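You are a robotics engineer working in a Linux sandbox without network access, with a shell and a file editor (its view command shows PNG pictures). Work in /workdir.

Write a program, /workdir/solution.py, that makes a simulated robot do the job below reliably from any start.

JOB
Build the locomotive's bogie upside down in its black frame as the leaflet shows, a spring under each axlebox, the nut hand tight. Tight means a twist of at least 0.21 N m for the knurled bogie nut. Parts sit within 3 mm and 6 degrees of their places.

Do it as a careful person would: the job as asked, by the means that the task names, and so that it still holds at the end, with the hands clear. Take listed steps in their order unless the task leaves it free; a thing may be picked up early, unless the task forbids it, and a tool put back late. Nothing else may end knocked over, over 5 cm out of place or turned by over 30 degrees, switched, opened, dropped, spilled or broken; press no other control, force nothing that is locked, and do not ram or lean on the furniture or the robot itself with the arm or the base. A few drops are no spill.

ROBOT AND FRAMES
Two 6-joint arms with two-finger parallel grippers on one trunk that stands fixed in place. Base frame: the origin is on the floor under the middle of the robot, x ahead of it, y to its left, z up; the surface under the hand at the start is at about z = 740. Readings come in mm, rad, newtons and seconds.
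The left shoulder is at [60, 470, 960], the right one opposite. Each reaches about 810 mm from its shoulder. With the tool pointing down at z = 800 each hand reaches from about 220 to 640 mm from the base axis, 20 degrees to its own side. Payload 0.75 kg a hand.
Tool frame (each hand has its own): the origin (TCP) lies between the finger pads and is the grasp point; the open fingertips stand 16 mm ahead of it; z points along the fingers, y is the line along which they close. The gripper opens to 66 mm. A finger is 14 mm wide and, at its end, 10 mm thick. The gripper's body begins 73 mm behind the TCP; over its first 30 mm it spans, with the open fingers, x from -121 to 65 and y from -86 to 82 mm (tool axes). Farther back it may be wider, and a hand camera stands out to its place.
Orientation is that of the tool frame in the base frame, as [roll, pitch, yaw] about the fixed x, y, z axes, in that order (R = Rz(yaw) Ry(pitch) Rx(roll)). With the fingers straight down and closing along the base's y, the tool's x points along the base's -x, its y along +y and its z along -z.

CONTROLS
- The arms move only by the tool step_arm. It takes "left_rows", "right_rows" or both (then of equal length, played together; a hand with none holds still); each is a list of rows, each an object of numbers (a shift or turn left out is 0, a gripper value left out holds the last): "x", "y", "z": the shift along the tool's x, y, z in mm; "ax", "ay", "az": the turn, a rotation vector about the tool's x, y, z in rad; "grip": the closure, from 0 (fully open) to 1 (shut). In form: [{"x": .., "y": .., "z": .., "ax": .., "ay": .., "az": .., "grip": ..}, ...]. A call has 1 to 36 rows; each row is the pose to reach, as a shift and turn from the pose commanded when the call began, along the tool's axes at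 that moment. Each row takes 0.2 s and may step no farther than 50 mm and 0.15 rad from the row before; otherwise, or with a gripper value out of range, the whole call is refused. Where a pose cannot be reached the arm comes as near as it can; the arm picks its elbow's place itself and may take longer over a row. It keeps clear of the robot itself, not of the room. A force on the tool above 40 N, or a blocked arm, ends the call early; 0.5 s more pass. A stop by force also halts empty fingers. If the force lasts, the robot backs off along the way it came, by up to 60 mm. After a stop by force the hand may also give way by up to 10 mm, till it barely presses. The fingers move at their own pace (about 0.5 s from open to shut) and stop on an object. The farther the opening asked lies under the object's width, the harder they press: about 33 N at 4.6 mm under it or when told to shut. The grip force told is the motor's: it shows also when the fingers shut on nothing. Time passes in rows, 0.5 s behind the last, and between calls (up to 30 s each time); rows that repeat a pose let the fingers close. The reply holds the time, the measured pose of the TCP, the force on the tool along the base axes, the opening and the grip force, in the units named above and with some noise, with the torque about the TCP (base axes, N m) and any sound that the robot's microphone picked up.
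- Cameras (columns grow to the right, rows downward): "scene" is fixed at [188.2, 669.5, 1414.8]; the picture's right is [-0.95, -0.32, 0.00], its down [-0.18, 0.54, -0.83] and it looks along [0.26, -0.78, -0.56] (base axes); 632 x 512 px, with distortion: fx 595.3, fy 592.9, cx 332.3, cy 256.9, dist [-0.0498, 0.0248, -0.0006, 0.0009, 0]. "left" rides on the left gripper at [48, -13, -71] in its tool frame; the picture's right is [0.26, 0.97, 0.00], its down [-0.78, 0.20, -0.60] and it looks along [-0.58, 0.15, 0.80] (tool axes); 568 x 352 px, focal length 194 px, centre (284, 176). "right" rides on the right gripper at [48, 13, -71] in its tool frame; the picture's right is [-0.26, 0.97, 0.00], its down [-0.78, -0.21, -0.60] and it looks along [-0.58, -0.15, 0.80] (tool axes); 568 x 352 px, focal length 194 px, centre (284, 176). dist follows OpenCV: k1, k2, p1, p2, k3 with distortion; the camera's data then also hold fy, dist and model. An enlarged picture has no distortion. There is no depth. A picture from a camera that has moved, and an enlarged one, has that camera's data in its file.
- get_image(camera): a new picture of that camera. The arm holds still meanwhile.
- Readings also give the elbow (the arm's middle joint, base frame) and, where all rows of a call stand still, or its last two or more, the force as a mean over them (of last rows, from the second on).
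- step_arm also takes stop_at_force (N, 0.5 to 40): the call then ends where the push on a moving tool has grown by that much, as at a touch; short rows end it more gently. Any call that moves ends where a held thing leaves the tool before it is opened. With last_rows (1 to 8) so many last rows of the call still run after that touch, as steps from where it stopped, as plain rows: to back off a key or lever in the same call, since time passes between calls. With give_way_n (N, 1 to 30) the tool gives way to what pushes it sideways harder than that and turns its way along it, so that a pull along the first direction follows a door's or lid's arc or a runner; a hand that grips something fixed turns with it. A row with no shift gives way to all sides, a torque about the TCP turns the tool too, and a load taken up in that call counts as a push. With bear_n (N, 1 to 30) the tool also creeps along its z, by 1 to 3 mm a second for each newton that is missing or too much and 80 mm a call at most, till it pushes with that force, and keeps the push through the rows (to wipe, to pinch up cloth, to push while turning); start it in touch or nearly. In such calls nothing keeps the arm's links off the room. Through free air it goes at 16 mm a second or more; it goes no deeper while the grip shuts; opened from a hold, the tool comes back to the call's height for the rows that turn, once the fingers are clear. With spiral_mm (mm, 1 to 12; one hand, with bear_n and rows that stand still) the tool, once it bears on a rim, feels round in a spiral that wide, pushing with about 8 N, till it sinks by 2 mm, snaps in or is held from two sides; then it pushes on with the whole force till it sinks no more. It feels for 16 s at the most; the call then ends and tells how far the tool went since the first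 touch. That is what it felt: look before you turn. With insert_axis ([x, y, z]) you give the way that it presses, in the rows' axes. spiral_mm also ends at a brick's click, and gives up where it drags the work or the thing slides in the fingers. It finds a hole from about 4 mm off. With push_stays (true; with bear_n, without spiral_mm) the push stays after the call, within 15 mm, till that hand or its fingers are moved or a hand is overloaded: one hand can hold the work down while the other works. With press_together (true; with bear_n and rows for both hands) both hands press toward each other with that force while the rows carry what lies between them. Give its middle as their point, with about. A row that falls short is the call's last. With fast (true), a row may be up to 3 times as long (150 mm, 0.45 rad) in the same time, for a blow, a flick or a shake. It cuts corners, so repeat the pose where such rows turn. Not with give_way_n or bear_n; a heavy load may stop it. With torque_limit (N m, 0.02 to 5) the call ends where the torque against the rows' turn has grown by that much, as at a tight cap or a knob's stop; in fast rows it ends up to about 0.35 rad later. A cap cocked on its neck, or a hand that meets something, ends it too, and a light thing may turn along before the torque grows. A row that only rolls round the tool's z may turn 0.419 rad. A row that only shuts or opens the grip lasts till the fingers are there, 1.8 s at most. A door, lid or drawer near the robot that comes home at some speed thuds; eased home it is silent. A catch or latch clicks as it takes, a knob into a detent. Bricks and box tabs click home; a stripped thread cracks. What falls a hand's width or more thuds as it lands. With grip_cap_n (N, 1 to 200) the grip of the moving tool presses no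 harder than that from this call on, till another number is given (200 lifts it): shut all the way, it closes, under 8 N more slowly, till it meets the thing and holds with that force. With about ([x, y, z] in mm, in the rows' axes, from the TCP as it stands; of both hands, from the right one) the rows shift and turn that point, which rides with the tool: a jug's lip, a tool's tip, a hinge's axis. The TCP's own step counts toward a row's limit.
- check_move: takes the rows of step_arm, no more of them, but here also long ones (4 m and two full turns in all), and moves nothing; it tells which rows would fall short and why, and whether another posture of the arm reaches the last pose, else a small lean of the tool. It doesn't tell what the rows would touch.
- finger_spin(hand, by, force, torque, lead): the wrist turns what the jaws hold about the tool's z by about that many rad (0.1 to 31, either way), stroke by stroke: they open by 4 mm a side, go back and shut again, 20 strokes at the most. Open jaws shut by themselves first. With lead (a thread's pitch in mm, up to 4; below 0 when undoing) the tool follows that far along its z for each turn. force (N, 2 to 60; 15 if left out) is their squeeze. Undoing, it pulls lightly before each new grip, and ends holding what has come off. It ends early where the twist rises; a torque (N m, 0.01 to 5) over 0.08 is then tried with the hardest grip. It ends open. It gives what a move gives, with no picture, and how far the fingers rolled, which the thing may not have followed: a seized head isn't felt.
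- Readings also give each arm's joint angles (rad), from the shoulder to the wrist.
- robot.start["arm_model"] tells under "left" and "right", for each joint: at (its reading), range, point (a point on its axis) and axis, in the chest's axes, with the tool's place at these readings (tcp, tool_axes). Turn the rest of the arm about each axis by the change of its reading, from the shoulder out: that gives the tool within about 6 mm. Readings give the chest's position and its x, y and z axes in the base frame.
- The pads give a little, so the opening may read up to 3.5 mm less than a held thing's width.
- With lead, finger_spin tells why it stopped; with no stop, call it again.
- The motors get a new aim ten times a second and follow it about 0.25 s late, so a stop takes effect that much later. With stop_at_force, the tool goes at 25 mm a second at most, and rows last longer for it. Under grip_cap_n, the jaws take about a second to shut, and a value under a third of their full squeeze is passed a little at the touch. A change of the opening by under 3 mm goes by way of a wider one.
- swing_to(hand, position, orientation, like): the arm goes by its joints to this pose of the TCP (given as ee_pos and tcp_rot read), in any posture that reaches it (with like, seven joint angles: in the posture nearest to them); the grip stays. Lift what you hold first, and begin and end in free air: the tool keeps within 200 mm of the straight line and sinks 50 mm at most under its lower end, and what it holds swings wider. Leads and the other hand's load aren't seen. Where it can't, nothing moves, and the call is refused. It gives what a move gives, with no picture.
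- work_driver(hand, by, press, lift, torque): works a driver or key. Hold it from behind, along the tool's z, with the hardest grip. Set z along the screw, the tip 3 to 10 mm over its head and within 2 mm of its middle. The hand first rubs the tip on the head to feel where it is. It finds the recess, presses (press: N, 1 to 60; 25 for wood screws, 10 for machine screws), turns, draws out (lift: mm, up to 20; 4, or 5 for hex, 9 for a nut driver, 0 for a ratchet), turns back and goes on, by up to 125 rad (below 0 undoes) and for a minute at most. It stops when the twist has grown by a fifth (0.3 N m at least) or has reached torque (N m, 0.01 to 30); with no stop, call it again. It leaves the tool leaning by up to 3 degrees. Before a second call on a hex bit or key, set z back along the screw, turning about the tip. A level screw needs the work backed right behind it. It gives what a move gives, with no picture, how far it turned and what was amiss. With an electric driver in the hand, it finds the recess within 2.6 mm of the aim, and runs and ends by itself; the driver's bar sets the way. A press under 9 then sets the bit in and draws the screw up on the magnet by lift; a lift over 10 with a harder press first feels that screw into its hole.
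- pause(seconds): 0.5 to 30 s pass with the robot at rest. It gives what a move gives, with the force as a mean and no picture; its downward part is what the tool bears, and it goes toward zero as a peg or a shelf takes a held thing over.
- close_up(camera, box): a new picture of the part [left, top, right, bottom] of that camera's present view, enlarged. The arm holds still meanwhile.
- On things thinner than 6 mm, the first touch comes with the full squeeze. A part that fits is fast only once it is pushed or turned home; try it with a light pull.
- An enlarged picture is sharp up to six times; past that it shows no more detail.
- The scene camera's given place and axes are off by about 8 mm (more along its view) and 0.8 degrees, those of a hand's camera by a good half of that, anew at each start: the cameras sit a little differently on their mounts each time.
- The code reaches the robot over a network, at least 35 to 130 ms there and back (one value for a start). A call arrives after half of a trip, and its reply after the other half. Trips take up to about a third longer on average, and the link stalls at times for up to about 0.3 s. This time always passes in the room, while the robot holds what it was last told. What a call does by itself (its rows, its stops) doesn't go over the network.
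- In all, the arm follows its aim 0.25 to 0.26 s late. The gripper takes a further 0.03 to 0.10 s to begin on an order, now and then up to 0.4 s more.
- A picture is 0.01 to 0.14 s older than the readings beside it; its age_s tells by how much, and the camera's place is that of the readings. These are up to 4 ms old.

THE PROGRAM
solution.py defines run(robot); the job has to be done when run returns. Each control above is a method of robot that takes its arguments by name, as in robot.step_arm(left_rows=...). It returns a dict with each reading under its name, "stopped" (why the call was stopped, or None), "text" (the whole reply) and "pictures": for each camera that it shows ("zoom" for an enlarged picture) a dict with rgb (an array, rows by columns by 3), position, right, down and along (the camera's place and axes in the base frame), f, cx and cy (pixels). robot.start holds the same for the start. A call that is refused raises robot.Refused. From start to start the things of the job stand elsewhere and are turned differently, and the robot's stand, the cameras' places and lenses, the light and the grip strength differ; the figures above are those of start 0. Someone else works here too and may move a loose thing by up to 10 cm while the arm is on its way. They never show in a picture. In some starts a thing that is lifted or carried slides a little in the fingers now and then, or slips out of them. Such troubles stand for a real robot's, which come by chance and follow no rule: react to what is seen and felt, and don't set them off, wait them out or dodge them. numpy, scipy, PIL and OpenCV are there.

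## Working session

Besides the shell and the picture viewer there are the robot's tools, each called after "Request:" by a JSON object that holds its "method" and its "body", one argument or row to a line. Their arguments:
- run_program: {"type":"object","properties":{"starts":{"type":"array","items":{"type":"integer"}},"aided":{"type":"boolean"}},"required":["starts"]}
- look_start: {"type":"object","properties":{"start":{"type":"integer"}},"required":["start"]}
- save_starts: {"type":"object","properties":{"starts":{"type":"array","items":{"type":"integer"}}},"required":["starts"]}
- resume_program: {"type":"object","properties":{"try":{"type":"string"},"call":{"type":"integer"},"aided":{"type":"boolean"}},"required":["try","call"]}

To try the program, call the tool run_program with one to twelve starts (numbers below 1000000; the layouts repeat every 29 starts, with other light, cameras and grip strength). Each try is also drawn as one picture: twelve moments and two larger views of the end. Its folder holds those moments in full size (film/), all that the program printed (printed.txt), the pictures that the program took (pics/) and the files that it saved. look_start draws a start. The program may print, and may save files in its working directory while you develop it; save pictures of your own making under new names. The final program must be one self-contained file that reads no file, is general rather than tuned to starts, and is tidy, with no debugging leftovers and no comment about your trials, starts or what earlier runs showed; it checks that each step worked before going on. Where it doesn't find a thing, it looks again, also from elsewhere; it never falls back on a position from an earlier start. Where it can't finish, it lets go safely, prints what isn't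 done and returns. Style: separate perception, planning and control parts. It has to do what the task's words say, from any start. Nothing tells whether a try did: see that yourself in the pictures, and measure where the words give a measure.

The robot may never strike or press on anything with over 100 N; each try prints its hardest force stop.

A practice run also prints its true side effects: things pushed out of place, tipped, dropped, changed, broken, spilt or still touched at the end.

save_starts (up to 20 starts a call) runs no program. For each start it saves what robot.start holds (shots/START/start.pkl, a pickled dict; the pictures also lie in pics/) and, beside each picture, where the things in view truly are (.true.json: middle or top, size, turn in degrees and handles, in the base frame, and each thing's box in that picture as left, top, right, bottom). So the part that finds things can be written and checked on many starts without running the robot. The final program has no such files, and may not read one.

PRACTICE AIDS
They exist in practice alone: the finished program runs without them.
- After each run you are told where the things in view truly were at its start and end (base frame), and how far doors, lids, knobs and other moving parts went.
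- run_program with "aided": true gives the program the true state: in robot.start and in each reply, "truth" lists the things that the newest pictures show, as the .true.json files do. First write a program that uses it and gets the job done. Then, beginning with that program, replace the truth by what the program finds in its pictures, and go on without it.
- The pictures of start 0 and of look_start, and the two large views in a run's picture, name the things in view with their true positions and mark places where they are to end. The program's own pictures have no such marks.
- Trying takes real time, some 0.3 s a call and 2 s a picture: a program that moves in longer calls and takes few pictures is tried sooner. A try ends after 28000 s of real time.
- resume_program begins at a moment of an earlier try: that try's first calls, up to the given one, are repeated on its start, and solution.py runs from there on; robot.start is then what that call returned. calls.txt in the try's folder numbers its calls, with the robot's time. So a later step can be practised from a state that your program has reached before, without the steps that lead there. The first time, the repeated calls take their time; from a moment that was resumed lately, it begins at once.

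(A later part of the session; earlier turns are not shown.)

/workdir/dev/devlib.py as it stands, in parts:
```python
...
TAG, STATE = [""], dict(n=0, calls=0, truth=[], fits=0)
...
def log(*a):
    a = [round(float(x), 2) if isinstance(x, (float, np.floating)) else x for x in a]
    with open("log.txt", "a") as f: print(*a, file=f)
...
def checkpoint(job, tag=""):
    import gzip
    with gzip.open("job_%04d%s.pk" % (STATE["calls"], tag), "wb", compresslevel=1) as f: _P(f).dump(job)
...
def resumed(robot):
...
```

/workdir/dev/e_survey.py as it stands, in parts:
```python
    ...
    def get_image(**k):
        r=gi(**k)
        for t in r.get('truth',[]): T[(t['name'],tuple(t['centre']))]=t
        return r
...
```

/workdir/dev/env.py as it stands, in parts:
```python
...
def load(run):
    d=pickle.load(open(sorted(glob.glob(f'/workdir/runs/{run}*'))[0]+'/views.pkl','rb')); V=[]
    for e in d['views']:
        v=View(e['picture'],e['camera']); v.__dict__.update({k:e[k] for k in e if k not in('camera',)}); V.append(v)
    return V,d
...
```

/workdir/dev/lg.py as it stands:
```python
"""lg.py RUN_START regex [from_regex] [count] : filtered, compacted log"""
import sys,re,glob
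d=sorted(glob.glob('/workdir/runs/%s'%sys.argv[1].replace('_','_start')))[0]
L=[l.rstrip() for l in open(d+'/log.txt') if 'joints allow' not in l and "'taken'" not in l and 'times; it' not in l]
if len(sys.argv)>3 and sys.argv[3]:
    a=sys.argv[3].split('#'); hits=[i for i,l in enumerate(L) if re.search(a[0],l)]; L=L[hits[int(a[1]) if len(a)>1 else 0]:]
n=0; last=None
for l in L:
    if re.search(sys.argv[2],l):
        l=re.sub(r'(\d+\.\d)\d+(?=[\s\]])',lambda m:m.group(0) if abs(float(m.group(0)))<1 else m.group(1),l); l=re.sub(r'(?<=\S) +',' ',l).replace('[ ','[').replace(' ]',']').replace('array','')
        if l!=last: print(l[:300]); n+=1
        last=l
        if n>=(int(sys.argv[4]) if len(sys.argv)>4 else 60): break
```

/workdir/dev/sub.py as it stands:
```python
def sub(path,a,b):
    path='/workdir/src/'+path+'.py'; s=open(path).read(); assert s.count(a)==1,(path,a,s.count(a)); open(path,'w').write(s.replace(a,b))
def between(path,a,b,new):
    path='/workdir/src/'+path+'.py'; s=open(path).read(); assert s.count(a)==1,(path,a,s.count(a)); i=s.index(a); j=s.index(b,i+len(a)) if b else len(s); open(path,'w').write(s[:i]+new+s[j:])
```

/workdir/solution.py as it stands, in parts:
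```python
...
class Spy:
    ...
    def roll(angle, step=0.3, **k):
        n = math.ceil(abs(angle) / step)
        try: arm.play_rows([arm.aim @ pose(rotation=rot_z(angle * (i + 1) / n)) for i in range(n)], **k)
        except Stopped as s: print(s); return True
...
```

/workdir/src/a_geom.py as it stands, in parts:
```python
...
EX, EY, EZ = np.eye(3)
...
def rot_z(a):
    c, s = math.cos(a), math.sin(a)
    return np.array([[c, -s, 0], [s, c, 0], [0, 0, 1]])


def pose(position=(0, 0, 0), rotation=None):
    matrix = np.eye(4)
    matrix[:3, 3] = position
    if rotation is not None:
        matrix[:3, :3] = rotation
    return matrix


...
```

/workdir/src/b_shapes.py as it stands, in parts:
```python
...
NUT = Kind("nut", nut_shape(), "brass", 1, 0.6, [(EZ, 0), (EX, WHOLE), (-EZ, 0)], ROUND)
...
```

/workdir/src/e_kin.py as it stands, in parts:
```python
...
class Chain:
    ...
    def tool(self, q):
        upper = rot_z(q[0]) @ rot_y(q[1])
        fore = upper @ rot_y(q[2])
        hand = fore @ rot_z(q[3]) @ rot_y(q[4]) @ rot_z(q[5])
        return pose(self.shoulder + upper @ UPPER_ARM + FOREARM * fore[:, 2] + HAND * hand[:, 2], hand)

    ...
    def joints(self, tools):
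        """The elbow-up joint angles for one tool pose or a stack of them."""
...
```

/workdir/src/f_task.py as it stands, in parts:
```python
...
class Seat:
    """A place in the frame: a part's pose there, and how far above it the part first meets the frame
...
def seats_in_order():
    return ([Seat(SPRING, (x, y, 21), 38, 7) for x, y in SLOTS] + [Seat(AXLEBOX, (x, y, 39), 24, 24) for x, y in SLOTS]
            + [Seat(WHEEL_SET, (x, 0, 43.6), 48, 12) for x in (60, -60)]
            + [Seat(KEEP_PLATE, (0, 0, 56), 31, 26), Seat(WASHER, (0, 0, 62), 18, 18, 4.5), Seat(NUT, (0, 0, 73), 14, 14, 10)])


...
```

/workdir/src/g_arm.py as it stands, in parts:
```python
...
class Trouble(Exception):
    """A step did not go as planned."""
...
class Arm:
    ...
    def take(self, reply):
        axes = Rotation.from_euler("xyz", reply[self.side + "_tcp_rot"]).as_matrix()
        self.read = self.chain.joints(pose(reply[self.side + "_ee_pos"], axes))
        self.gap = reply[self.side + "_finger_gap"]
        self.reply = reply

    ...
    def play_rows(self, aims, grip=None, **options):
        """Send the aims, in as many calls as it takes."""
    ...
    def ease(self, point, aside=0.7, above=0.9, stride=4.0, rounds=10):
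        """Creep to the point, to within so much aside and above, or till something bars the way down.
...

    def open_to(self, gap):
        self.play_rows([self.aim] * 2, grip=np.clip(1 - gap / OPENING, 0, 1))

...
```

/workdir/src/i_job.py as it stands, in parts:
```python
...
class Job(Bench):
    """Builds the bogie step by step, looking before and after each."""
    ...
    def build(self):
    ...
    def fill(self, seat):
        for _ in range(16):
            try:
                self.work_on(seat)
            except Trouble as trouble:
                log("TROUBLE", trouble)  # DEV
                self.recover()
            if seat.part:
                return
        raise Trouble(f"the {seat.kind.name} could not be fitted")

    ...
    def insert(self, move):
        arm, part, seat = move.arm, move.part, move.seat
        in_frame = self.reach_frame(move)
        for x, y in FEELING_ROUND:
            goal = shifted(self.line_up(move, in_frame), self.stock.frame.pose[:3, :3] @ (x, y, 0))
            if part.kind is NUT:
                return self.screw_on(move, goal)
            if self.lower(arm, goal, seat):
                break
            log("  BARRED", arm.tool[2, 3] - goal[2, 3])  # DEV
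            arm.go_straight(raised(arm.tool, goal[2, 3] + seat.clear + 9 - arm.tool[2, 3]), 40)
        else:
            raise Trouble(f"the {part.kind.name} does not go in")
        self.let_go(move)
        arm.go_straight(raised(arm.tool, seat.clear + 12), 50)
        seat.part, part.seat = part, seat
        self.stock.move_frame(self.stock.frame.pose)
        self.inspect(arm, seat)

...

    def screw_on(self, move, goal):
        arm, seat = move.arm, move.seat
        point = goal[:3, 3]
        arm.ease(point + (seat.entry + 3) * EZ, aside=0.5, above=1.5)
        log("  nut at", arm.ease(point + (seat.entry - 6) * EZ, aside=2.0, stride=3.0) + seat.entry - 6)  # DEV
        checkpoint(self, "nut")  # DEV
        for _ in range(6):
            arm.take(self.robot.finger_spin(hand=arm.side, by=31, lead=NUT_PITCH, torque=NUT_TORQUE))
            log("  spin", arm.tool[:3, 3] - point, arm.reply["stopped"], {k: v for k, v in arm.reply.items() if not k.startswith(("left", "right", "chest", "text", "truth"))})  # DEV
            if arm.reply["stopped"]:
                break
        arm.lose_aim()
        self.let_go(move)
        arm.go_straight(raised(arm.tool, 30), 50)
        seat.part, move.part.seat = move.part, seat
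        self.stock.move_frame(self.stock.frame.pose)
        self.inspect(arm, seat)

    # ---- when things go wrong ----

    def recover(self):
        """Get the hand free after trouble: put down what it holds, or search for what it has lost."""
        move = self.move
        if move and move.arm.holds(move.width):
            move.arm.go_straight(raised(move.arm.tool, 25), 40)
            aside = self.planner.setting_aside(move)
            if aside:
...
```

```bash
cd /workdir; cat runs/038_start10/printed.txt | cut -c1-260 | head -40; cat dev/env.py; cat dev/build.py
```

```text
[('wheel s', [593.0, -357.0, 789.0], -2.0), ('wheel s', [474.0, -343.0, 784.0], 173.0), ('keep pl', [533.0, -351.0, 800.0], 174.0), ('thick w', [533.0, -351.0, 806.0], -159.0)]
roll [ 535.5 -352.8  833.2] q6 2.59 lag6 7 Tz 0.0 26.9 20.3 ([533.0, -351.0, 820.0], -70.0) -8.0
roll [ 532.9 -354.9  826. ] q6 2.60 lag6 -3 Tz 0.0 26.3 20.3 ([531.0, -352.0, 819.0], -3.0) -8.0
roll [ 534.7 -352.7  824.9] q6 2.59 lag6 7 Tz 0.08 26.7 20.3 ([531.0, -352.0, 818.0], 60.0) -8.0
stopped in row 12 (right hand): the torque grew by the amount asked; the commanded pose is now the measured one
roll [ 534.5 -352.8  824.1] q6 0.68 lag6 -0 Tz -0.13 26.7 20.1 ([531.0, -352.0, 818.0], -129.0) -8.0
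nudge [ 534.5 -352.8  824.1] q6 0.67 lag6 30 Tz 0.0 26.7 19.9 ([531.0, -352.0, 818.0], -129.0) -8.0
nudge [ 534.5 -352.8  824.1] q6 0.68 lag6 35 Tz 0.05 26.7 20.1 ([531.0, -352.0, 818.0], -130.0) -8.0
nudge [ 534.5 -352.8  824.1] q6 0.71 lag6 32 Tz 0.1 26.7 21.1 ([531.0, -352.0, 818.0], -131.0) -8.0
nudge [ 534.5 -352.8  824.1] q6 0.73 lag6 30 Tz 0.11 26.7 19.9 ([531.0, -352.0, 818.0], -132.0) -8.0
nudge [ 534.5 -352.8  824.1] q6 0.75 lag6 31 Tz 0.07 26.7 20.1 ([531.0, -352.0, 818.0], -133.0) -8.0
nudge [ 534.5 -352.8  824.1] q6 0.77 lag6 28 Tz 0.04 26.7 19.9 ([531.0, -352.0, 818.0], -134.0) -8.0
nudge [ 534.5 -352.8  824.1] q6 0.79 lag6 29 Tz 0.06 26.7 19.8 ([531.0, -352.0, 817.0], -136.0) -8.0
nudge [ 534.5 -352.8  824.1] q6 0.80 lag6 34 Tz 0.16 26.7 20.4 ([531.0, -352.0, 817.0], -136.0) -8.0
[('wheel s', [591.0, -358.0, 789.0], -2.0), ('wheel s', [472.0, -344.0, 784.0], 172.0), ('keep pl', [532.0, -352.0, 800.0], 174.0), ('thick w', [531.0, -351.0, 806.0], 95.0)]
import glob as _g
for _f in sorted(_g.glob('/workdir/src/*.py')): exec(compile(open(_f).read(),_f,'exec'))
for _f in ('devlib','dv','plot','truth'): exec(open('/workdir/dev/%s.py'%_f).read().split("if __name__")[0])
def log(*a): print(*[round(float(x),2) if isinstance(x,(float,np.floating)) else x for x in a])
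def load(run):
    d=pickle.load(open(sorted(glob.glob(f'/workdir/runs/{run}*'))[0]+'/views.pkl','rb')); V=[]
    for e in d['views']:
        v=View(e['picture'],e['camera']); v.__dict__.update({k:e[k] for k in e if k not in('camera',)}); V.append(v)
    return V,d
def bright(rgb,g=0.7): return np.clip(255*(rgb/255.)**g,0,255).astype(np.uint8)
class FakeRobot:
    def __init__(s,n): s.start=pickle.load(open(f'/workdir/shots/{n}/start.pkl','rb'))
def arms_of(n):
    r=FakeRobot(n); return {s:Arm(r,s) for s in ('left','right')}
def greyed(v):
    g=np.stack(np.meshgrid(np.arange(0,568,4),np.arange(0,352,4)),-1).reshape(-1,2)
    seen=v.sees(v.eye+300*v.rays(g),-5); im=bright(v.rgb).copy()
    for u,w in g[~seen]: im[w,u]=(255,0,0)
    return im
def calibrated8():
    V,d=load('008'); A=arms_of(0); vals,th=pickle.load(open('/workdir/dev/cal8.pkl','rb'))
    for a,v in zip(A.values(),vals): a.offsets,a.mount=v[:6].copy(),nudged(a.nominal_mount,v[6:])
    for v in V: A[v.side].orient(v)
    return V,flat_pose(*th['board'])
def ortho(v,P,x0,x1,y0,y1,z,res):
    X,Y=np.meshgrid(np.arange(x0,x1,res),np.arange(y1,y0,-res)); pts=apply(P,np.dstack([X,Y,X*0+z]))
    im=cv2.remap(bright(v.rgb),*v.project(pts).astype(np.float32).transpose(2,0,1),cv2.INTER_CUBIC)
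    for x in np.arange(math.ceil(x0/20)*20,x1,20): u=int((x-x0)/res); cv2.line(im,(u,0),(u,6),(255,0,0)); cv2.putText(im,'%d'%x,(u-10,28),0,0.35,(255,0,0))
    for y in np.arange(math.ceil(y0/20)*20,y1,20): u=int((y1-y)/res); cv2.line(im,(0,u),(6,u),(255,0,0)); cv2.putText(im,'%d'%y,(8,u+4),0,0.35,(255,0,0))
    return im
def survey(n):
    """calibrated views of run 017, truth moved into the calibrated frame"""
    V,d=load('017_start%d'%n); A=arms_of(n)
    for a,v in zip(A.values(),d['cal']): a.offsets,a.mount=v[:6].copy(),nudged(a.nominal_mount,v[6:])
    for v in V: A[v.side].orient(v)
    B=flat_pose(*d['things']['board']); T=d['truth']; c=[t for t in T if t['name']=='bogie parts board'][0]['centre']
    M=B@inverse(flat_pose(c[0],c[1],0))
    for t in T+[v.tag for v in V if isinstance(v.tag,dict)]: t['p']=apply(M,t['centre'])
    return V,B,T,A
SURVEYS=(1,3,4,6,7,10,12,13)
KIND={'bogie frame':FRAME,'bogie spring':SPRING,'bronze axlebox':AXLEBOX,'wheel set':WHEEL_SET,'keep plate':KEEP_PLATE,'thick washer':WASHER,'knurled bogie nut':NUT}
def stream(path):
    out=[]
    with open(path,'rb') as f:
        while True:
            try: out.append(pickle.load(f))
            except EOFError: return out
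def rundir(run): return sorted(_g.glob('/workdir/runs/%s'%run.replace('_','_start')))[0]
BYNAME={k.name:k for k in LARGE+SMALL}
class Run:
    def __init__(s,run):
        s.d=rundir(run); s.raw={e['n']:e for e in stream(s.d+'/views.pks')}
        s.fits=stream(s.d+'/fits.pks') if os.path.exists(s.d+'/fits.pks') else []
    def view(s,n):
        e=s.raw[n]; v=View({**e['picture'],'rgb':cv2.imdecode(e['picture']['rgb'],1)},e['camera'])
        v.__dict__.update({k:e[k] for k in('tool','joints','gap','side','n')}); v.screens=[(fingers(round(v.gap)),v.tool,0.8)]; return v
    def job(s,k=-1): return load_job(sorted(_g.glob(s.d+'/job_*.pk'))[k])
    def show(s,ns,cols=4,size=300,half=None,overlay=True):
        ims=[];lab=[]
        for n in ns:
            v=s.view(n); F=[f for f in s.fits if f[0]==n]
            if half and F: v=v.cut(F[0][2][:3,3],half,0.01)
            k=size/v.size[0]
            ims.append(draw(v,[(BYNAME[f[1]].shape,f[2]) for f in F] if overlay else [],k,0.7)); lab.append('%d %s'%(n,' '.join('%.2f'%f[3] for f in F)))
        tile(ims,cols,labels=lab)
"""python3 dev/build.py [final | EXPERIMENT.py]"""
import glob,sys,re
arg=sys.argv[1] if len(sys.argv)>1 else None
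text=''.join(open(f).read()+'\n' for f in sorted(glob.glob('/workdir/src/*.py')))
if arg=='final':
    text=''.join(l for l in text.splitlines(True) if not l.rstrip().endswith('# DEV'))
    text=re.sub(r'\n{4,}','\n\n\n',text).rstrip()+'\n'
else:
    text=text.replace('job = Job(robot)','job = resumed(robot)')
    text+=open('/workdir/dev/devlib.py').read()
    for arg in sys.argv[1:]:
        if arg.endswith('.pk'): text=text.replace('RESUME = None  #R','RESUME = %r'%glob.glob('/workdir/runs/'+arg.replace('_','_start',1))[0])
        else: text+='\n'+open(arg).read()
compile(text,'solution.py','exec')
open('/workdir/solution.py','w').write(text); print(len(text.splitlines()),'lines')
```

```bash
cd /workdir; cat > /tmp/ed.py <<'EOF'
exec(open('dev/sub.py').read())
sub('f_task','Seat(NUT, (0, 0, 73), 14, 14, 10)','Seat(NUT, (0, 0, 73), 14, 14, 7)')
sub('i_job','''            if part.kind is NUT:
                return self.screw_on(move, goal)
''','')
sub('i_job','''            raise Trouble(f"the {part.kind.name} does not go in")
''','''            raise Trouble(f"the {part.kind.name} does not go in")
        if part.kind is NUT:
            checkpoint(self, "nut")  # DEV
            self.screw_on(arm, goal[:3, 3])
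''')
between('i_job','    def screw_on(self','    # ---- when things go wrong','''    def screw_on(self, arm, point):
        pass

''')
sub('g_arm','''    def open_to(self, gap):''','''    def roll(self, angle, step=0.4, **options):
        """Turn the last joint alone."""
        count = math.ceil(abs(angle) / step)
        self.play_rows([self.aim @ pose(rotation=rot_z(angle * k / count)) for k in range(1, count + 1)], **options)

    def open_to(self, gap):''')
EOF
python3 /tmp/ed.py
cat > dev/e_nut.py <<'EOF'
def _screw(self, arm, point):
    R = self.robot
    def nut():
        R.get_image(camera='right'); t = [t for t in STATE['truth'] if 'nut' in t['name']]; f = [t for t in STATE['truth'] if 'frame' in t['name']]
        return t and (t[0]['centre'], t[0]['yaw']), f and (f[0]['centre'][:2], f[0]['yaw'])
    def show(tag, T=None): log('NUT', tag, (arm.tool[:3, 3] - point).round(1), 'q6 %.3f' % arm.read[5], 'lag6 %.0f' % ((arm.chain.joints(arm.aim) - arm.read)[5] * 1000), 'Tz %.3f' % (T if T is not None else arm.reply['right_torque'][2]), arm.gap, arm.reply['right_grip_force'], *nut())
    show('start')
    for k in range(12):
        try: arm.roll(2.6 - arm.read[5], 0.3, torque_limit=0.12); show('roll')
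        except Stopped: show('stop'); break
        arm.open_to(35); arm.roll(-5.2); arm.ease(point + 2 * EZ, aside=0.9, above=1.5); arm.open_to(0)
    if arm.read[5] > 0.8:
        arm.open_to(35); arm.roll(-3); arm.ease(point + 1 * EZ, aside=0.9, above=1.5); arm.open_to(0)
    checkpoint(self, 'snug')
    for lag in (30, 30, 30, 50, 50, 50, 80, 80, 80, 110, 110, 110, 150, 150, 150, 200, 200, 200, 260, 260, 260):
        arm.roll(lag / 1000 - (arm.chain.joints(arm.aim) - arm.read)[5], 0.05)
        T = []
        for _ in range(6): arm.take(R.pause(seconds=0.5)); T.append(arm.reply['right_torque'][2])
        show('lag %d sd %.3f' % (lag, np.std(T)), np.mean(T))
Job.screw_on = _screw
def run(robot):
    job = resumed(robot)
    for s in job.seats:
        if s.kind is NUT: s.drop = 7
    job.build()
EOF
python3 dev/build.py 020_10/job_0635.pk dev/e_nut.py
```

```text
2605 lines
```

Request:
{"method": "resume_program", "body": {
  "try": "020_start10",
  "call": 635,
  "aided": true
}}

```text
start 10: the program ran to its end; ended at 1556 s after 474 calls; force stops 0; side effects: none; picture: runs/039_start10/film.png
truly, at the start (base frame, mm): bogie frame middle [523.0, -347.0, 779.0], turned -12.0 degrees; bogie spring middle [514.0, 219.0, 757.0], turned 65.0 degrees; bronze axlebox middle [467.0, -126.0, 761.0], turned -25.0 degrees; bogie spring middle [379.0, 62.0, 757.0], turned -115.0 degrees; bronze axlebox middle [447.0, 199.0, 761.0], turned 52.0 degrees; bogie spring middle [326.0, 95.0, 747.0], turned 71.0 degrees; bronze axlebox middle [477.0, -175.0, 751.0], turned 144.0 degrees; bogie spring middle [413.0, -165.0, 747.0], turned -15.0 degrees; bronze axlebox middle [349.0, -168.0, 751.0], turned 1.0 degrees; wheel set middle [598.0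, 220.0, 783.0], turned 90.0 degrees; wheel set middle [545.0, 64.0, 791.0], turned -90.0 degrees; keep plate middle [525.0, -50.0, 764.0], turned 0.0 degrees; thick washer middle [387.0, -45.0, 760.0], turned -90.0 degrees; knurled bogie nut middle [342.0, -104.0, 752.0], turned 3.0 degrees; bogie parts board middle [487.0, 45.0, 766.0], turned -90.0 degrees; bogie leaflet middle [766.0, -187.0, 873.0], turned -83.0 degrees
truly, at the end (base frame, mm): bogie frame middle [533.0, -351.0, 779.0], turned -8.0 degrees; bronze axlebox middle [589.0, -389.0, 779.0], turned -8.0 degrees; bronze axlebox middle [597.0, -329.0, 779.0], turned -8.0 degrees; bronze axlebox middle [478.0, -313.0, 779.0], turned 172.0 degrees; bronze axlebox middle [470.0, -372.0, 779.0], turned -8.0 degrees; wheel set middle [593.0, -358.0, 784.0], turned -8.0 degrees; wheel set middle [474.0, -342.0, 784.0], turned 173.0 degrees; keep plate middle [534.0, -351.0, 796.0], turned 173.0 degrees; knurled bogie nut middle [533.0, -351.0, 813.0], turned -15.0 degrees; green t-shirt middle [507.0, -609.0, 773.0]; bogie leaflet middle [766.0, -187.0, 873.0], turned -83.0 degrees; valve bonnet middle [513.0, 465.0, 768.0], turned -90.0 degrees; pivot pin middle [510.0, 530.0, 761.0], turned -90.0 degrees; copper washer middle [513.0, 400.0, 759.0], turned -90.0 degrees; whistle disc middle [509.0, 343.0, 758.0], turned -90.0 degrees; whistle parts board middle [549.0, 515.0, 753.0], turned -90.0 degrees
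```

```bash
cd /workdir; python3 dev/lg.py 039_10 'NUT|TROUBLE|SEATED|BARRED|LOST|!!' | cut -c1-220
```

```text
  SEATED wheel set 0.65 563 [-0.21 0.93 -2.8 0.39 -0. 0.4] true [475.4 -344.9 784.] tilt 34 in frame [-60.3 -1.4 44.]
  SEATED wheel set 0.74 520 [0. 0.03 -2.5 0.16 0. -1.1] true [594.3 -360.3 784.] tilt 11 in frame [59.5 0.29 44.]
  SEATED keep plate 0.8 839 [-0.25 -0.09 -1.5 -0.51 0.57 0.12] true [535.3 -353.1 796.] tilt 0 in frame [0.14 -0.99 56.]
  SEATED washer 0.86 131 [-0.32 -0.08 -1.2 -0.63 -0.13 -0.] true [534.3 -352.1 802.] tilt 0 in frame [-0.99 -0.14 62.]
NUT start [-0.6 0.4 5.6] q6 0.354 lag6 -2 Tz 0.000 26.7 19.8 ([533.0, -351.0, 821.0], 38.0) ([533.0, -351.0], -8.0)
NUT roll [-1.5 0.1 5.1] q6 2.5 lag6 4 Tz -0.050 26.7 20.0 ([533.0, -351.0, 820.0], -91.0) ([533.0, -351.0], -8.0)
NUT roll [-0.6 1.1 1.1] q6 2.5 lag6 10 Tz 0.050 26.6 20.2 ([533.0, -351.0, 819.0], -31.0) ([533.0, -351.0], -8.0)
NUT roll [-0.1 1. -0.6] q6 2.5 lag6 6 Tz 0.010 26.5 19.8 ([533.0, -351.0, 818.0], 29.0) ([533.0, -351.0], -8.0)
NUT roll [-0.1 1.2 -0.9] q6 2.5 lag6 6 Tz 0.000 26.8 19.2 ([533.0, -351.0, 817.0], 89.0) ([533.0, -351.0], -8.0)
NUT roll [-1.1 0.9 2.5] q6 2.5 lag6 10 Tz 0.090 26.9 20.5 ([533.0, -351.0, 816.0], 149.0) ([533.0, -351.0], -8.0)
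NUT roll [-0.3 1. 2.6] q6 2.5 lag6 6 Tz -0.020 26.7 20.2 ([533.0, -351.0, 815.0], -151.0) ([533.0, -351.0], -8.0)
NUT roll [1. 2.1 0.7] q6 2.5 lag6 4 Tz 0.010 26.9 19.8 ([533.0, -351.0, 814.0], -90.0) ([533.0, -351.0], -8.0)
  !! 923 step_arm stopped in row 18 (right hand): the torque grew by the amount asked; the co {}
NUT stop [-0.7 0.9 -0.3] q6 2.3 lag6 0 Tz -0.020 27.2 20.2 ([533.0, -351.0, 813.0], -10.0) ([533.0, -351.0], -8.0)
NUT lag 30 sd 0.015 [-0.8 0.5 -1.] q6 -0.703 lag6 28 Tz 0.160 27.5 20.0 ([534.0, -351.0, 813.0], -10.0) ([534.0, -351.0], -8.0)
NUT lag 30 sd 0.016 [-0.8 0.4 -1.] q6 -0.703 lag6 30 Tz 0.148 27.5 19.9 ([534.0, -351.0, 813.0], -10.0) ([534.0, -351.0], -8.0)
NUT lag 30 sd 0.024 [-0.8 0.4 -1.] q6 -0.703 lag6 30 Tz 0.132 27.5 19.8 ([534.0, -351.0, 813.0], -10.0) ([534.0, -351.0], -8.0)
NUT lag 50 sd 0.016 [-0.8 0.5 -1.] q6 -0.687 lag6 34 Tz 0.193 27.4 20.0 ([534.0, -351.0, 813.0], -10.0) ([534.0, -351.0], -8.0)
NUT lag 50 sd 0.017 [-0.8 0.5 -0.9] q6 -0.671 lag6 34 Tz 0.205 27.4 19.5 ([533.0, -351.0, 813.0], -10.0) ([533.0, -351.0], -8.0)
NUT lag 50 sd 0.013 [-0.8 0.4 -0.9] q6 -0.656 lag6 35 Tz 0.192 27.4 19.9 ([533.0, -351.0, 813.0], -11.0) ([533.0, -351.0], -8.0)
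NUT lag 80 sd 0.018 [-0.8 0.6 -0.9] q6 -0.604 lag6 27 Tz 0.190 27.0 20.2 ([533.0, -351.0, 813.0], -11.0) ([533.0, -351.0], -8.0)
NUT lag 80 sd 0.019 [-0.8 0.6 -0.9] q6 -0.553 lag6 30 Tz 0.150 26.9 19.8 ([533.0, -351.0, 813.0], -11.0) ([533.0, -351.0], -8.0)
NUT lag 80 sd 0.019 [-0.9 0.5 -0.9] q6 -0.485 lag6 12 Tz 0.030 27.0 19.8 ([533.0, -351.0, 813.0], -11.0) ([533.0, -351.0], -8.0)
NUT lag 110 sd 0.013 [-1.1 0.4 -0.8] q6 -0.401 lag6 26 Tz 0.208 26.5 20.0 ([533.0, -351.0, 813.0], -11.0) ([533.0, -351.0], -8.0)
NUT lag 110 sd 0.043 [-1.2 0.4 -0.6] q6 -0.327 lag6 36 Tz 0.298 26.5 20.3 ([533.0, -351.0, 813.0], -12.0) ([533.0, -351.0], -8.0)
NUT lag 110 sd 0.030 [-1.4 0.3 -0.6] q6 -0.253 lag6 36 Tz 0.287 26.8 20.3 ([533.0, -351.0, 813.0], -13.0) ([533.0, -351.0], -8.0)
NUT lag 150 sd 0.025 [-1.3 0.4 -0.7] q6 -0.134 lag6 31 Tz 0.222 27.1 19.9 ([533.0, -351.0, 813.0], -13.0) ([533.0, -351.0], -8.0)
NUT lag 150 sd 0.029 [-0.9 0.7 -0.8] q6 -0.005 lag6 21 Tz 0.100 27.0 20.1 ([533.0, -351.0, 813.0], -13.0) ([533.0, -351.0], -8.0)
NUT lag 150 sd 0.019 [-0.9 0.7 -1.] q6 0.133 lag6 12 Tz 0.025 26.5 19.8 ([533.0, -351.0, 813.0], -13.0) ([533.0, -351.0], -8.0)
NUT lag 200 sd 0.042 [-1.3 0.8 -1.] q6 0.303 lag6 30 Tz 0.192 26.8 20.0 ([533.0, -351.0, 813.0], -14.0) ([533.0, -351.0], -8.0)
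NUT lag 200 sd 0.014 [-1.3 1. -0.8] q6 0.480 lag6 22 Tz 0.133 27.2 20.1 ([533.0, -351.0, 813.0], -14.0) ([533.0, -351.0], -8.0)
NUT lag 200 sd 0.027 [-1.3 1.2 -0.8] q6 0.669 lag6 11 Tz 0.003 26.6 19.8 ([533.0, -351.0, 813.0], -14.0) ([533.0, -351.0], -8.0)
NUT lag 260 sd 0.028 [-1.6 1.6 -0.6] q6 0.897 lag6 32 Tz 0.260 27.3 20.7 ([533.0, -351.0, 813.0], -15.0) ([533.0, -351.0], -8.0)
NUT lag 260 sd 0.016 [-1.6 2. -0.6] q6 1.1 lag6 23 Tz 0.092 26.9 20.1 ([533.0, -351.0, 813.0], -15.0) ([533.0, -351.0], -8.0)
NUT lag 260 sd 0.023 [-1.5 2.5 -0.5] q6 1.3 lag6 32 Tz 0.213 26.6 20.1 ([533.0, -351.0, 813.0], -15.0) ([533.0, -351.0], -8.0)
  SEATED nut 0.95 142 [0.04 0.16 -1.6 -0.04 -0.72 -0.] true [535.3 -352.1 813.] tilt 0 in frame [0. -0. 73.]
```

View /workdir/runs/039_start10/film.png

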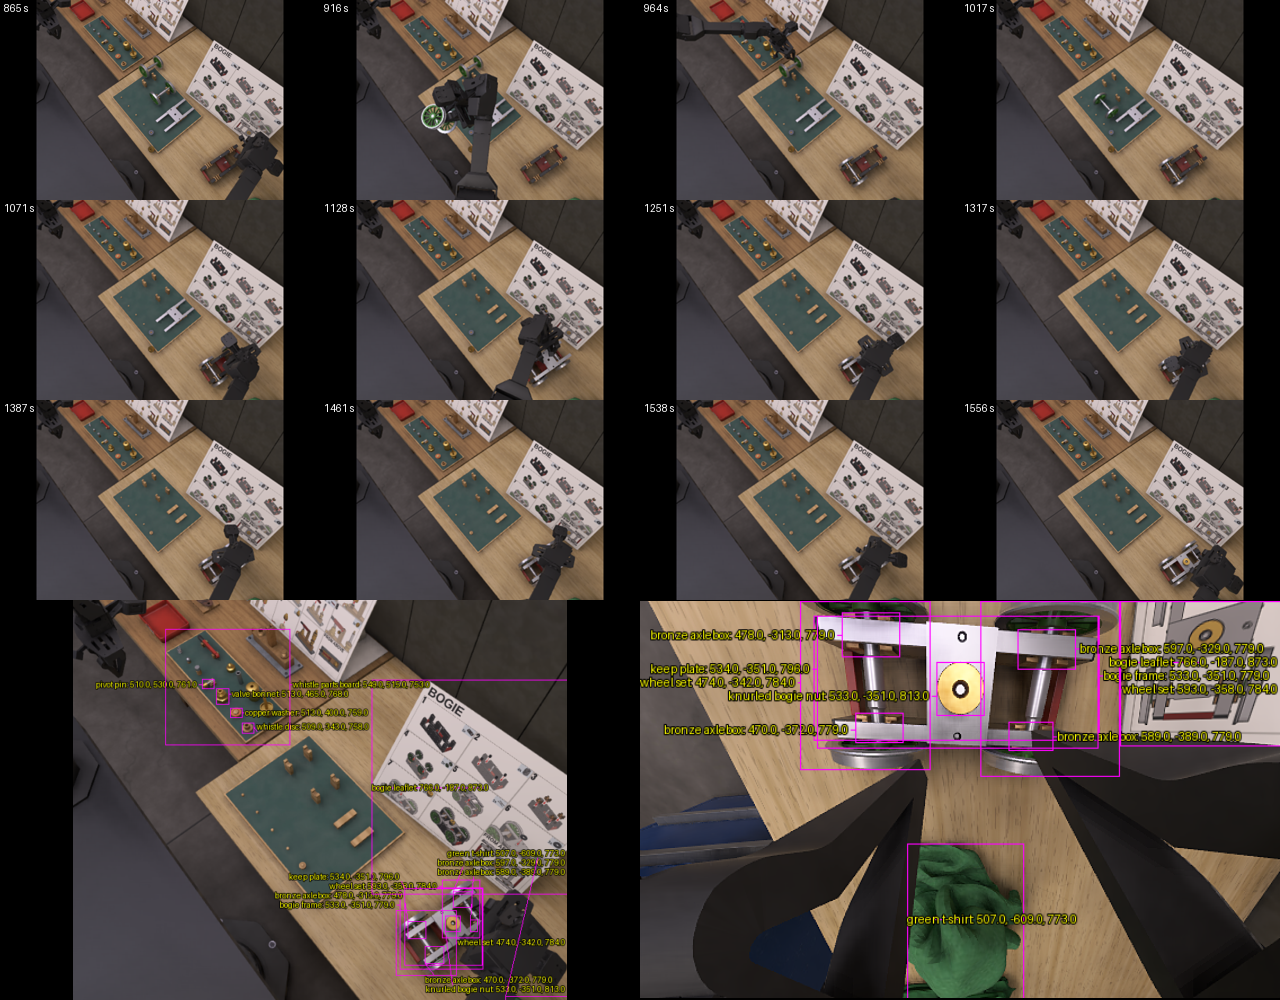

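```bash
cd /workdir; ls runs/039_start10; grep -n "" runs/039_start10/calls.txt | sed -n '925,936p' | cut -c1-150; for s in 0 1 3 4 6 7 10 12 13; do python3 - <<EOF
import pickle
d=pickle.load(open('/workdir/shots/$s/start.pkl','rb')); print($s,[k for k in d if not k.startswith(('left','right'))], d['right_grip_force']) if $s==0 else None
EOF
done; grep -ho "grip_force[^,]*" runs/*/printed.txt | head; cat > dev/e_nut2.py <<'EOF'
def run(robot):
    job = resumed(robot); arm = job.right; R = job.robot
    def nut():
        R.get_image(camera='right'); t = [t for t in STATE['truth'] if 'nut' in t['name']]; f = [t for t in STATE['truth'] if 'frame' in t['name']]
        return t and (t[0]['centre'], t[0]['yaw']), f and (f[0]['centre'][:2], f[0]['yaw'])
    def show(tag): print(tag, arm.tool[:3, 3].round(1), 'q6 %.3f' % arm.read[5], 'lag6 %.0f' % ((arm.chain.joints(arm.aim) - arm.read)[5] * 1000), 'Tz %.3f' % (arm.reply['right_torque'][2]), arm.gap, arm.reply['right_grip_force'], *nut())
    show('start'); print([t for t in STATE['truth'] if 'nut' in t['name']])
    home = arm.tool[:3, 3]
    def regrip(): arm.open_to(35); arm.roll(-0.7 - arm.read[5]); arm.ease(home, aside=0.9, above=1.5); arm.open_to(0)
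    for step, limit in ((0.03, 0.2), (0.03, 0.25), (0.03, 0.3), (0.03, 0.4), (0.1, 0.3), (0.1, 0.4), (0.3, 0.3), (0.3, 0.4), (0.3, 0.55)):
        try: arm.roll(1.05, step, torque_limit=limit); show('through %s %s' % (step, limit))
        except Stopped: show('STOP %s %s' % (step, limit))
        regrip()
    r = R.finger_spin(hand='right', by=2.0, torque=0.45, force=60); arm.take(r); print(r['stopped'], {k: v for k, v in r.items() if not k.startswith(("left", "right", "chest", "text", "truth"))}); show('spin')
EOF
python3 dev/build.py 039_10/job_*snug.pk dev/e_nut2.py
```

```text
calls.txt
film
film.png
fits.pks
job_0680.pk
job_0754.pk
job_0796.pk
job_0829.pk
job_0870nut.pk
job_0934snug.pk
job_1109.pk
lags.pks
log.txt
pics
printed.txt
solution.py
views.pks
925:925 1365.2 s step_arm
926:926 1367.4 s step_arm
927:927 1368.5 s step_arm
928:928 1369.5 s step_arm
929:929 1370.6 s step_arm
930:930 1371.6 s step_arm
931:931 1372.6 s step_arm
932:932 1373.7 s step_arm
933:933 1374.8 s step_arm
934:934 1376.0 s step_arm
935:935 1377.0 s step_arm
936:936 1378.1 s pause
0 ['stopped', 'text', 'time_s', 'chest position', 'chest axes', 'pictures', 'arm_model'] 0.0
grip_force: 0.1\nleft_joint angles: [0.944
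grip_force: 0.0\nright_joint angles: [0.724
grip_force': 0.1
grip_force': 0.0
grip_force: 0.1
grip_force: 0.0
grip_force'
grip_force'
grip_force: 0.0
2594 lines
```

Request:
{"method": "resume_program", "body": {
  "try": "039_start10",
  "call": 934,
  "aided": true
}}

```text
start 10: the program ran to its end; ended at 1474 s after 67 calls; force stops 0; side effects: none; picture: runs/040_start10/film.png
truly, at the start (base frame, mm): bogie frame middle [523.0, -347.0, 779.0], turned -12.0 degrees; bogie spring middle [514.0, 219.0, 757.0], turned 65.0 degrees; bronze axlebox middle [467.0, -126.0, 761.0], turned -25.0 degrees; bogie spring middle [379.0, 62.0, 757.0], turned -115.0 degrees; bronze axlebox middle [447.0, 199.0, 761.0], turned 52.0 degrees; bogie spring middle [326.0, 95.0, 747.0], turned 71.0 degrees; bronze axlebox middle [477.0, -175.0, 751.0], turned 144.0 degrees; bogie spring middle [413.0, -165.0, 747.0], turned -15.0 degrees; bronze axlebox middle [349.0, -168.0, 751.0], turned 1.0 degrees; wheel set middle [598.0, 220.0, 783.0], turned 90.0 degrees; wheel set middle [545.0, 64.0, 791.0], turned -90.0 degrees; keep plate middle [525.0, -50.0, 764.0], turned 0.0 degrees; thick washer middle [387.0, -45.0, 760.0], turned -90.0 degrees; knurled bogie nut middle [342.0, -104.0, 752.0], turned 3.0 degrees; bogie parts board middle [487.0, 45.0, 766.0], turned -90.0 degrees; bogie leaflet middle [766.0, -187.0, 873.0], turned -83.0 degrees
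truly, at the end (base frame, mm): bogie frame middle [533.0, -351.0, 779.0], turned -8.0 degrees; bronze axlebox middle [589.0, -389.0, 779.0], turned -8.0 degrees; bronze axlebox middle [597.0, -330.0, 779.0], turned -8.0 degrees; bronze axlebox middle [478.0, -314.0, 779.0], turned 172.0 degrees; bogie spring middle [470.0, -373.0, 761.0], turned 23.0 degrees; bronze axlebox middle [470.0, -373.0, 779.0], turned -7.0 degrees; wheel set middle [593.0, -360.0, 784.0], turned -8.0 degrees; wheel set middle [474.0, -344.0, 784.0], turned 173.0 degrees; keep plate middle [534.0, -352.0, 796.0], turned 172.0 degrees; thick washer middle [533.0, -352.0, 802.0], turned 68.0 degrees; knurled bogie nut middle [533.0, -351.0, 813.0], turned -76.0 degrees; green t-shirt middle [507.0, -609.0, 773.0]; bogie leaflet middle [766.0, -187.0, 873.0], turned -83.0 degrees; valve bonnet middle [513.0, 465.0, 768.0], turned -90.0 degrees; pivot pin middle [510.0, 530.0, 761.0], turned -90.0 degrees; copper washer middle [513.0, 400.0, 759.0], turned -90.0 degrees
start [ 536.6 -352.8  824.2] q6 -0.705 lag6 10 Tz 0.030 27.5 19.6 ([535.0, -352.0, 815.0], -140.0) ([535.0, -352.0], -8.0)
[{'name': 'knurled bogie nut', 'centre': [535.0, -352.0, 815.0], 'size': [28.0, 28.0, 18.0], 'yaw': -140.0, 'tilt': 0, 'foot_top_z': [806.0, 824.0]}]
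through 0.03 0.2 [ 536.4 -353.8  818.8] q6 0.185 lag6 170 Tz 0.090 26.9 20.0 ([535.0, -352.0, 815.0], 164.0) ([535.0, -352.0], -8.0)
through 0.03 0.25 [ 537.2 -353.4  824.3] q6 0.352 lag6 169 Tz -0.010 26.6 19.8 ([535.0, -352.0, 815.0], 100.0) ([535.0, -352.0], -8.0)
through 0.03 0.3 [ 537.2 -353.4  824.1] q6 0.351 lag6 168 Tz 0.090 26.6 20.5 ([534.0, -352.0, 815.0], 39.0) ([534.0, -352.0], -8.0)
through 0.03 0.4 [ 536.8 -353.3  823.5] q6 0.349 lag6 168 Tz 0.130 26.8 19.9 ([534.0, -352.0, 814.0], -21.0) ([534.0, -352.0], -8.0)
through 0.1 0.3 [ 536.6 -353.   822.8] q6 0.350 lag6 168 Tz 0.070 26.5 19.7 ([534.0, -352.0, 814.0], -81.0) ([534.0, -352.0], -8.0)
through 0.1 0.4 [ 536.8 -353.   822.1] q6 0.348 lag6 172 Tz 0.020 26.5 20.0 ([534.0, -352.0, 814.0], -142.0) ([534.0, -352.0], -8.0)
through 0.3 0.3 [ 536.6 -352.6  821.5] q6 0.342 lag6 173 Tz 0.080 26.6 20.1 ([533.0, -351.0, 814.0], 159.0) ([533.0, -351.0], -8.0)
through 0.3 0.4 [ 536.3 -352.7  822.8] q6 0.343 lag6 177 Tz 0.080 26.8 19.5 ([533.0, -351.0, 814.0], 99.0) ([533.0, -351.0], -8.0)
through 0.3 0.55 [ 536.5 -352.8  823.7] q6 0.344 lag6 177 Tz 0.070 26.5 20.1 ([533.0, -351.0, 813.0], 39.0) ([533.0, -351.0], -8.0)
None {'stopped': None, 'time_s': 1473.3, 'fingers rolled': 2.007, 'strokes': 2, 'pictures': {}}
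spin [ 536.8 -352.5  825.2] q6 1.305 lag6 -1839 Tz -0.020 41.7 0.0 ([533.0, -351.0, 813.0], -76.0) ([533.0, -351.0], -8.0)
```

```bash
cd /workdir; cat > dev/e_nut2.py <<'EOF'
def run(robot):
    job = resumed(robot); arm = job.right; R = job.robot
    def nut():
        R.get_image(camera='right'); t = [t for t in STATE['truth'] if 'nut' in t['name']]; f = [t for t in STATE['truth'] if 'frame' in t['name']]
        return t and (t[0]['centre'][2], t[0]['yaw']), f and f[0]['yaw']
    def show(tag): print(tag, 'q6 %.3f' % arm.read[5], 'lag6 %.0f' % ((arm.chain.joints(arm.aim) - arm.read)[5] * 1000), 'Tz %.2f' % (arm.reply['right_torque'][2]), arm.gap, arm.reply['right_grip_force'], *nut())
    home = arm.tool[:3, 3] - 5.6 * EZ
    def regrip(q=-0.7): arm.open_to(35); arm.roll(q - arm.read[5]); arm.ease(home, aside=0.9, above=1.5); arm.open_to(0)
    for k in range(12):
        try: arm.roll(2.6 - arm.read[5], 0.3, torque_limit=0.12)
        except Stopped: show('stop'); break
        regrip(-2.6)
    for step, limit in ((0.03, 0.2), (0.03, 0.25), (0.03, 0.3), (0.03, 0.4), (0.1, 0.3), (0.1, 0.4), (0.3, 0.3), (0.3, 0.4), (0.3, 0.55)):
        regrip()
        try: arm.roll(1.05, step, torque_limit=limit); show('through %s %s' % (step, limit))
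        except Stopped: show('STOP %s %s' % (step, limit))
    r = R.finger_spin(hand='right', by=2.0, torque=0.45, force=60); arm.take(r); print(r['stopped'], {k: v for k, v in r.items() if not k.startswith(("left", "right", "chest", "text", "truth"))}); show('spin')
EOF
python3 dev/build.py 039_10/job_0870nut.pk dev/e_nut2.py
```

```text
2597 lines
```

Request:
{"method": "resume_program", "body": {
  "try": "039_start10",
  "call": 870,
  "aided": true
}}

```text
start 10: the program ran to its end; ended at 1396 s after 69 calls; force stops 0; side effects: none; picture: runs/041_start10/film.png
truly, at the start (base frame, mm): bogie frame middle [523.0, -347.0, 779.0], turned -12.0 degrees; bogie spring middle [514.0, 219.0, 757.0], turned 65.0 degrees; bronze axlebox middle [467.0, -126.0, 761.0], turned -25.0 degrees; bogie spring middle [379.0, 62.0, 757.0], turned -115.0 degrees; bronze axlebox middle [447.0, 199.0, 761.0], turned 52.0 degrees; bogie spring middle [326.0, 95.0, 747.0], turned 71.0 degrees; bronze axlebox middle [477.0, -175.0, 751.0], turned 144.0 degrees; bogie spring middle [413.0, -165.0, 747.0], turned -15.0 degrees; bronze axlebox middle [349.0, -168.0, 751.0], turned 1.0 degrees; wheel set middle [598.0, 220.0, 783.0], turned 90.0 degrees; wheel set middle [545.0, 64.0, 791.0], turned -90.0 degrees; keep plate middle [525.0, -50.0, 764.0], turned 0.0 degrees; thick washer middle [387.0, -45.0, 760.0], turned -90.0 degrees; knurled bogie nut middle [342.0, -104.0, 752.0], turned 3.0 degrees; bogie parts board middle [487.0, 45.0, 766.0], turned -90.0 degrees; bogie leaflet middle [766.0, -187.0, 873.0], turned -83.0 degrees
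truly, at the end (base frame, mm): bogie frame middle [533.0, -351.0, 779.0], turned -8.0 degrees; bronze axlebox middle [589.0, -389.0, 779.0], turned -8.0 degrees; bronze axlebox middle [597.0, -330.0, 779.0], turned -8.0 degrees; bogie spring middle [589.0, -389.0, 761.0], turned 37.0 degrees; bronze axlebox middle [478.0, -314.0, 779.0], turned 173.0 degrees; bronze axlebox middle [470.0, -373.0, 779.0], turned -7.0 degrees; wheel set middle [593.0, -359.0, 784.0], turned -8.0 degrees; wheel set middle [474.0, -344.0, 784.0], turned 173.0 degrees; keep plate middle [533.0, -351.0, 796.0], turned 173.0 degrees; thick washer middle [533.0, -351.0, 802.0], turned 87.0 degrees; knurled bogie nut middle [533.0, -351.0, 815.0], turned -108.0 degrees; green t-shirt middle [507.0, -609.0, 773.0]; bogie leaflet middle [766.0, -187.0, 873.0], turned -83.0 degrees; valve bonnet middle [513.0, 465.0, 768.0], turned -90.0 degrees; pivot pin middle [510.0, 530.0, 761.0], turned -90.0 degrees; copper washer middle [513.0, 400.0, 759.0], turned -90.0 degrees
stop q6 1.103 lag6 0 Tz -0.10 26.5 19.7 (818.0, 177.0) -8.0
through 0.03 0.2 q6 0.338 lag6 23 Tz 0.04 26.5 20.1 (817.0, 128.0) -8.0
through 0.03 0.25 q6 0.343 lag6 20 Tz 0.03 26.5 20.2 (817.0, 68.0) -8.0
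through 0.03 0.3 q6 0.348 lag6 24 Tz 0.04 26.9 20.4 (817.0, 8.0) -8.0
through 0.03 0.4 q6 0.346 lag6 16 Tz -0.02 26.4 20.0 (817.0, -53.0) -8.0
through 0.1 0.3 q6 0.342 lag6 23 Tz 0.09 26.6 20.7 (817.0, -112.0) -8.0
through 0.1 0.4 q6 0.347 lag6 23 Tz 0.00 26.6 19.8 (816.0, -172.0) -8.0
through 0.3 0.3 q6 0.336 lag6 24 Tz 0.11 26.5 19.9 (816.0, 128.0) -8.0
through 0.3 0.4 q6 0.343 lag6 25 Tz 0.00 26.7 20.0 (816.0, 68.0) -8.0
through 0.3 0.55 q6 0.343 lag6 24 Tz 0.06 26.5 20.2 (816.0, 7.0) -8.0
None {'stopped': None, 'time_s': 1396.2, 'fingers rolled': 2.007, 'strokes': 2, 'pictures': {}}
spin q6 2.354 lag6 -1986 Tz -0.04 41.6 0.0 (815.0, -108.0) -8.0
```

```bash
cd /workdir; python3 - <<'EOF'
s=open('dev/e_nut2.py').read()
s=s.replace("""        except Stopped: show('stop'); break
""","""        except Stopped:
            show('stop')
            if nut()[0][0] < 813.5: break
""").replace("range(12)","range(16)").replace("0.3, torque_limit=0.12","0.2, torque_limit=0.14")
open('dev/e_nut2.py','w').write(s)
EOF
python3 dev/build.py 039_10/job_0870nut.pk dev/e_nut2.py
```

```text
2599 lines
```

Request:
{"method": "resume_program", "body": {
  "try": "039_start10",
  "call": 870,
  "aided": true
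}}

```text
start 10: the program ran to its end; ended at 1535 s after 141 calls; force stops 0; side effects: none; picture: runs/042_start10/film.png
truly, at the start (base frame, mm): bogie frame middle [523.0, -347.0, 779.0], turned -12.0 degrees; bogie spring middle [514.0, 219.0, 757.0], turned 65.0 degrees; bronze axlebox middle [467.0, -126.0, 761.0], turned -25.0 degrees; bogie spring middle [379.0, 62.0, 757.0], turned -115.0 degrees; bronze axlebox middle [447.0, 199.0, 761.0], turned 52.0 degrees; bogie spring middle [326.0, 95.0, 747.0], turned 71.0 degrees; bronze axlebox middle [477.0, -175.0, 751.0], turned 144.0 degrees; bogie spring middle [413.0, -165.0, 747.0], turned -15.0 degrees; bronze axlebox middle [349.0, -168.0, 751.0], turned 1.0 degrees; wheel set middle [598.0, 220.0, 783.0], turned 90.0 degrees; wheel set middle [545.0, 64.0, 791.0], turned -90.0 degrees; keep plate middle [525.0, -50.0, 764.0], turned 0.0 degrees; thick washer middle [387.0, -45.0, 760.0], turned -90.0 degrees; knurled bogie nut middle [342.0, -104.0, 752.0], turned 3.0 degrees; bogie parts board middle [487.0, 45.0, 766.0], turned -90.0 degrees; bogie leaflet middle [766.0, -187.0, 873.0], turned -83.0 degrees
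truly, at the end (base frame, mm): bogie frame middle [539.0, -346.0, 779.0], turned -8.0 degrees; bronze axlebox middle [595.0, -384.0, 779.0], turned -8.0 degrees; bronze axlebox middle [484.0, -308.0, 779.0], turned 172.0 degrees; bronze axlebox middle [476.0, -367.0, 779.0], turned -8.0 degrees; wheel set middle [599.0, -355.0, 784.0], turned -7.0 degrees; wheel set middle [479.0, -338.0, 784.0], turned 172.0 degrees; keep plate middle [539.0, -345.0, 796.0], turned 172.0 degrees; thick washer middle [539.0, -345.0, 802.0], turned 91.0 degrees; knurled bogie nut middle [539.0, -346.0, 813.0], turned -113.0 degrees; green t-shirt middle [507.0, -609.0, 773.0]; bogie leaflet middle [766.0, -187.0, 873.0], turned -83.0 degrees; valve bonnet middle [513.0, 465.0, 768.0], turned -90.0 degrees; pivot pin middle [510.0, 530.0, 761.0], turned -90.0 degrees; copper washer middle [513.0, 400.0, 759.0], turned -90.0 degrees; whistle disc middle [509.0, 343.0, 758.0], turned -90.0 degrees; whistle parts board middle [549.0, 515.0, 753.0], turned -90.0 degrees
stop q6 1.088 lag6 0 Tz -0.23 26.7 20.4 (818.0, 177.0) -8.0
stop q6 -1.941 lag6 0 Tz -0.09 26.8 20.6 (818.0, 140.0) -8.0
stop q6 -1.766 lag6 0 Tz -0.15 26.7 20.4 (817.0, 98.0) -8.0
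stop q6 -2.197 lag6 0 Tz -0.03 26.8 19.9 (817.0, 94.0) -8.0
stop q6 -1.186 lag6 0 Tz -0.15 27.1 19.8 (813.0, -102.0) -8.0
STOP 0.03 0.2 q6 -0.348 lag6 0 Tz -0.08 26.6 20.2 (813.0, -103.0) -8.0
STOP 0.03 0.25 q6 -0.300 lag6 -0 Tz -0.08 26.8 20.4 (813.0, -104.0) -8.0
STOP 0.03 0.3 q6 -0.256 lag6 0 Tz -0.06 26.7 20.2 (813.0, -106.0) -8.0
through 0.03 0.4 q6 0.305 lag6 50 Tz 0.41 26.6 19.8 (813.0, -109.0) -8.0
through 0.1 0.3 q6 0.343 lag6 55 Tz 0.38 26.6 20.2 (813.0, -110.0) -8.0
through 0.1 0.4 q6 0.357 lag6 48 Tz 0.38 27.0 19.7 (813.0, -111.0) -8.0
through 0.3 0.3 q6 0.317 lag6 49 Tz 0.31 26.9 20.4 (813.0, -111.0) -8.0
through 0.3 0.4 q6 0.315 lag6 51 Tz 0.34 26.8 20.3 (813.0, -111.0) -8.0
through 0.3 0.55 q6 0.328 lag6 41 Tz 0.21 26.6 20.0 (813.0, -112.0) -8.0
it turns too hard, or the strokes slip, at about 0.38 N m {'stopped': 'it turns too hard, or the strokes slip, at about 0.38 N m', 'time_s': 1534.9, 'fingers rolled': 1.326, 'strokes': 3, 'pictures': {}}
spin q6 2.675 lag6 -2306 Tz -0.05 65.8 0.0 (813.0, -113.0) -8.0
```

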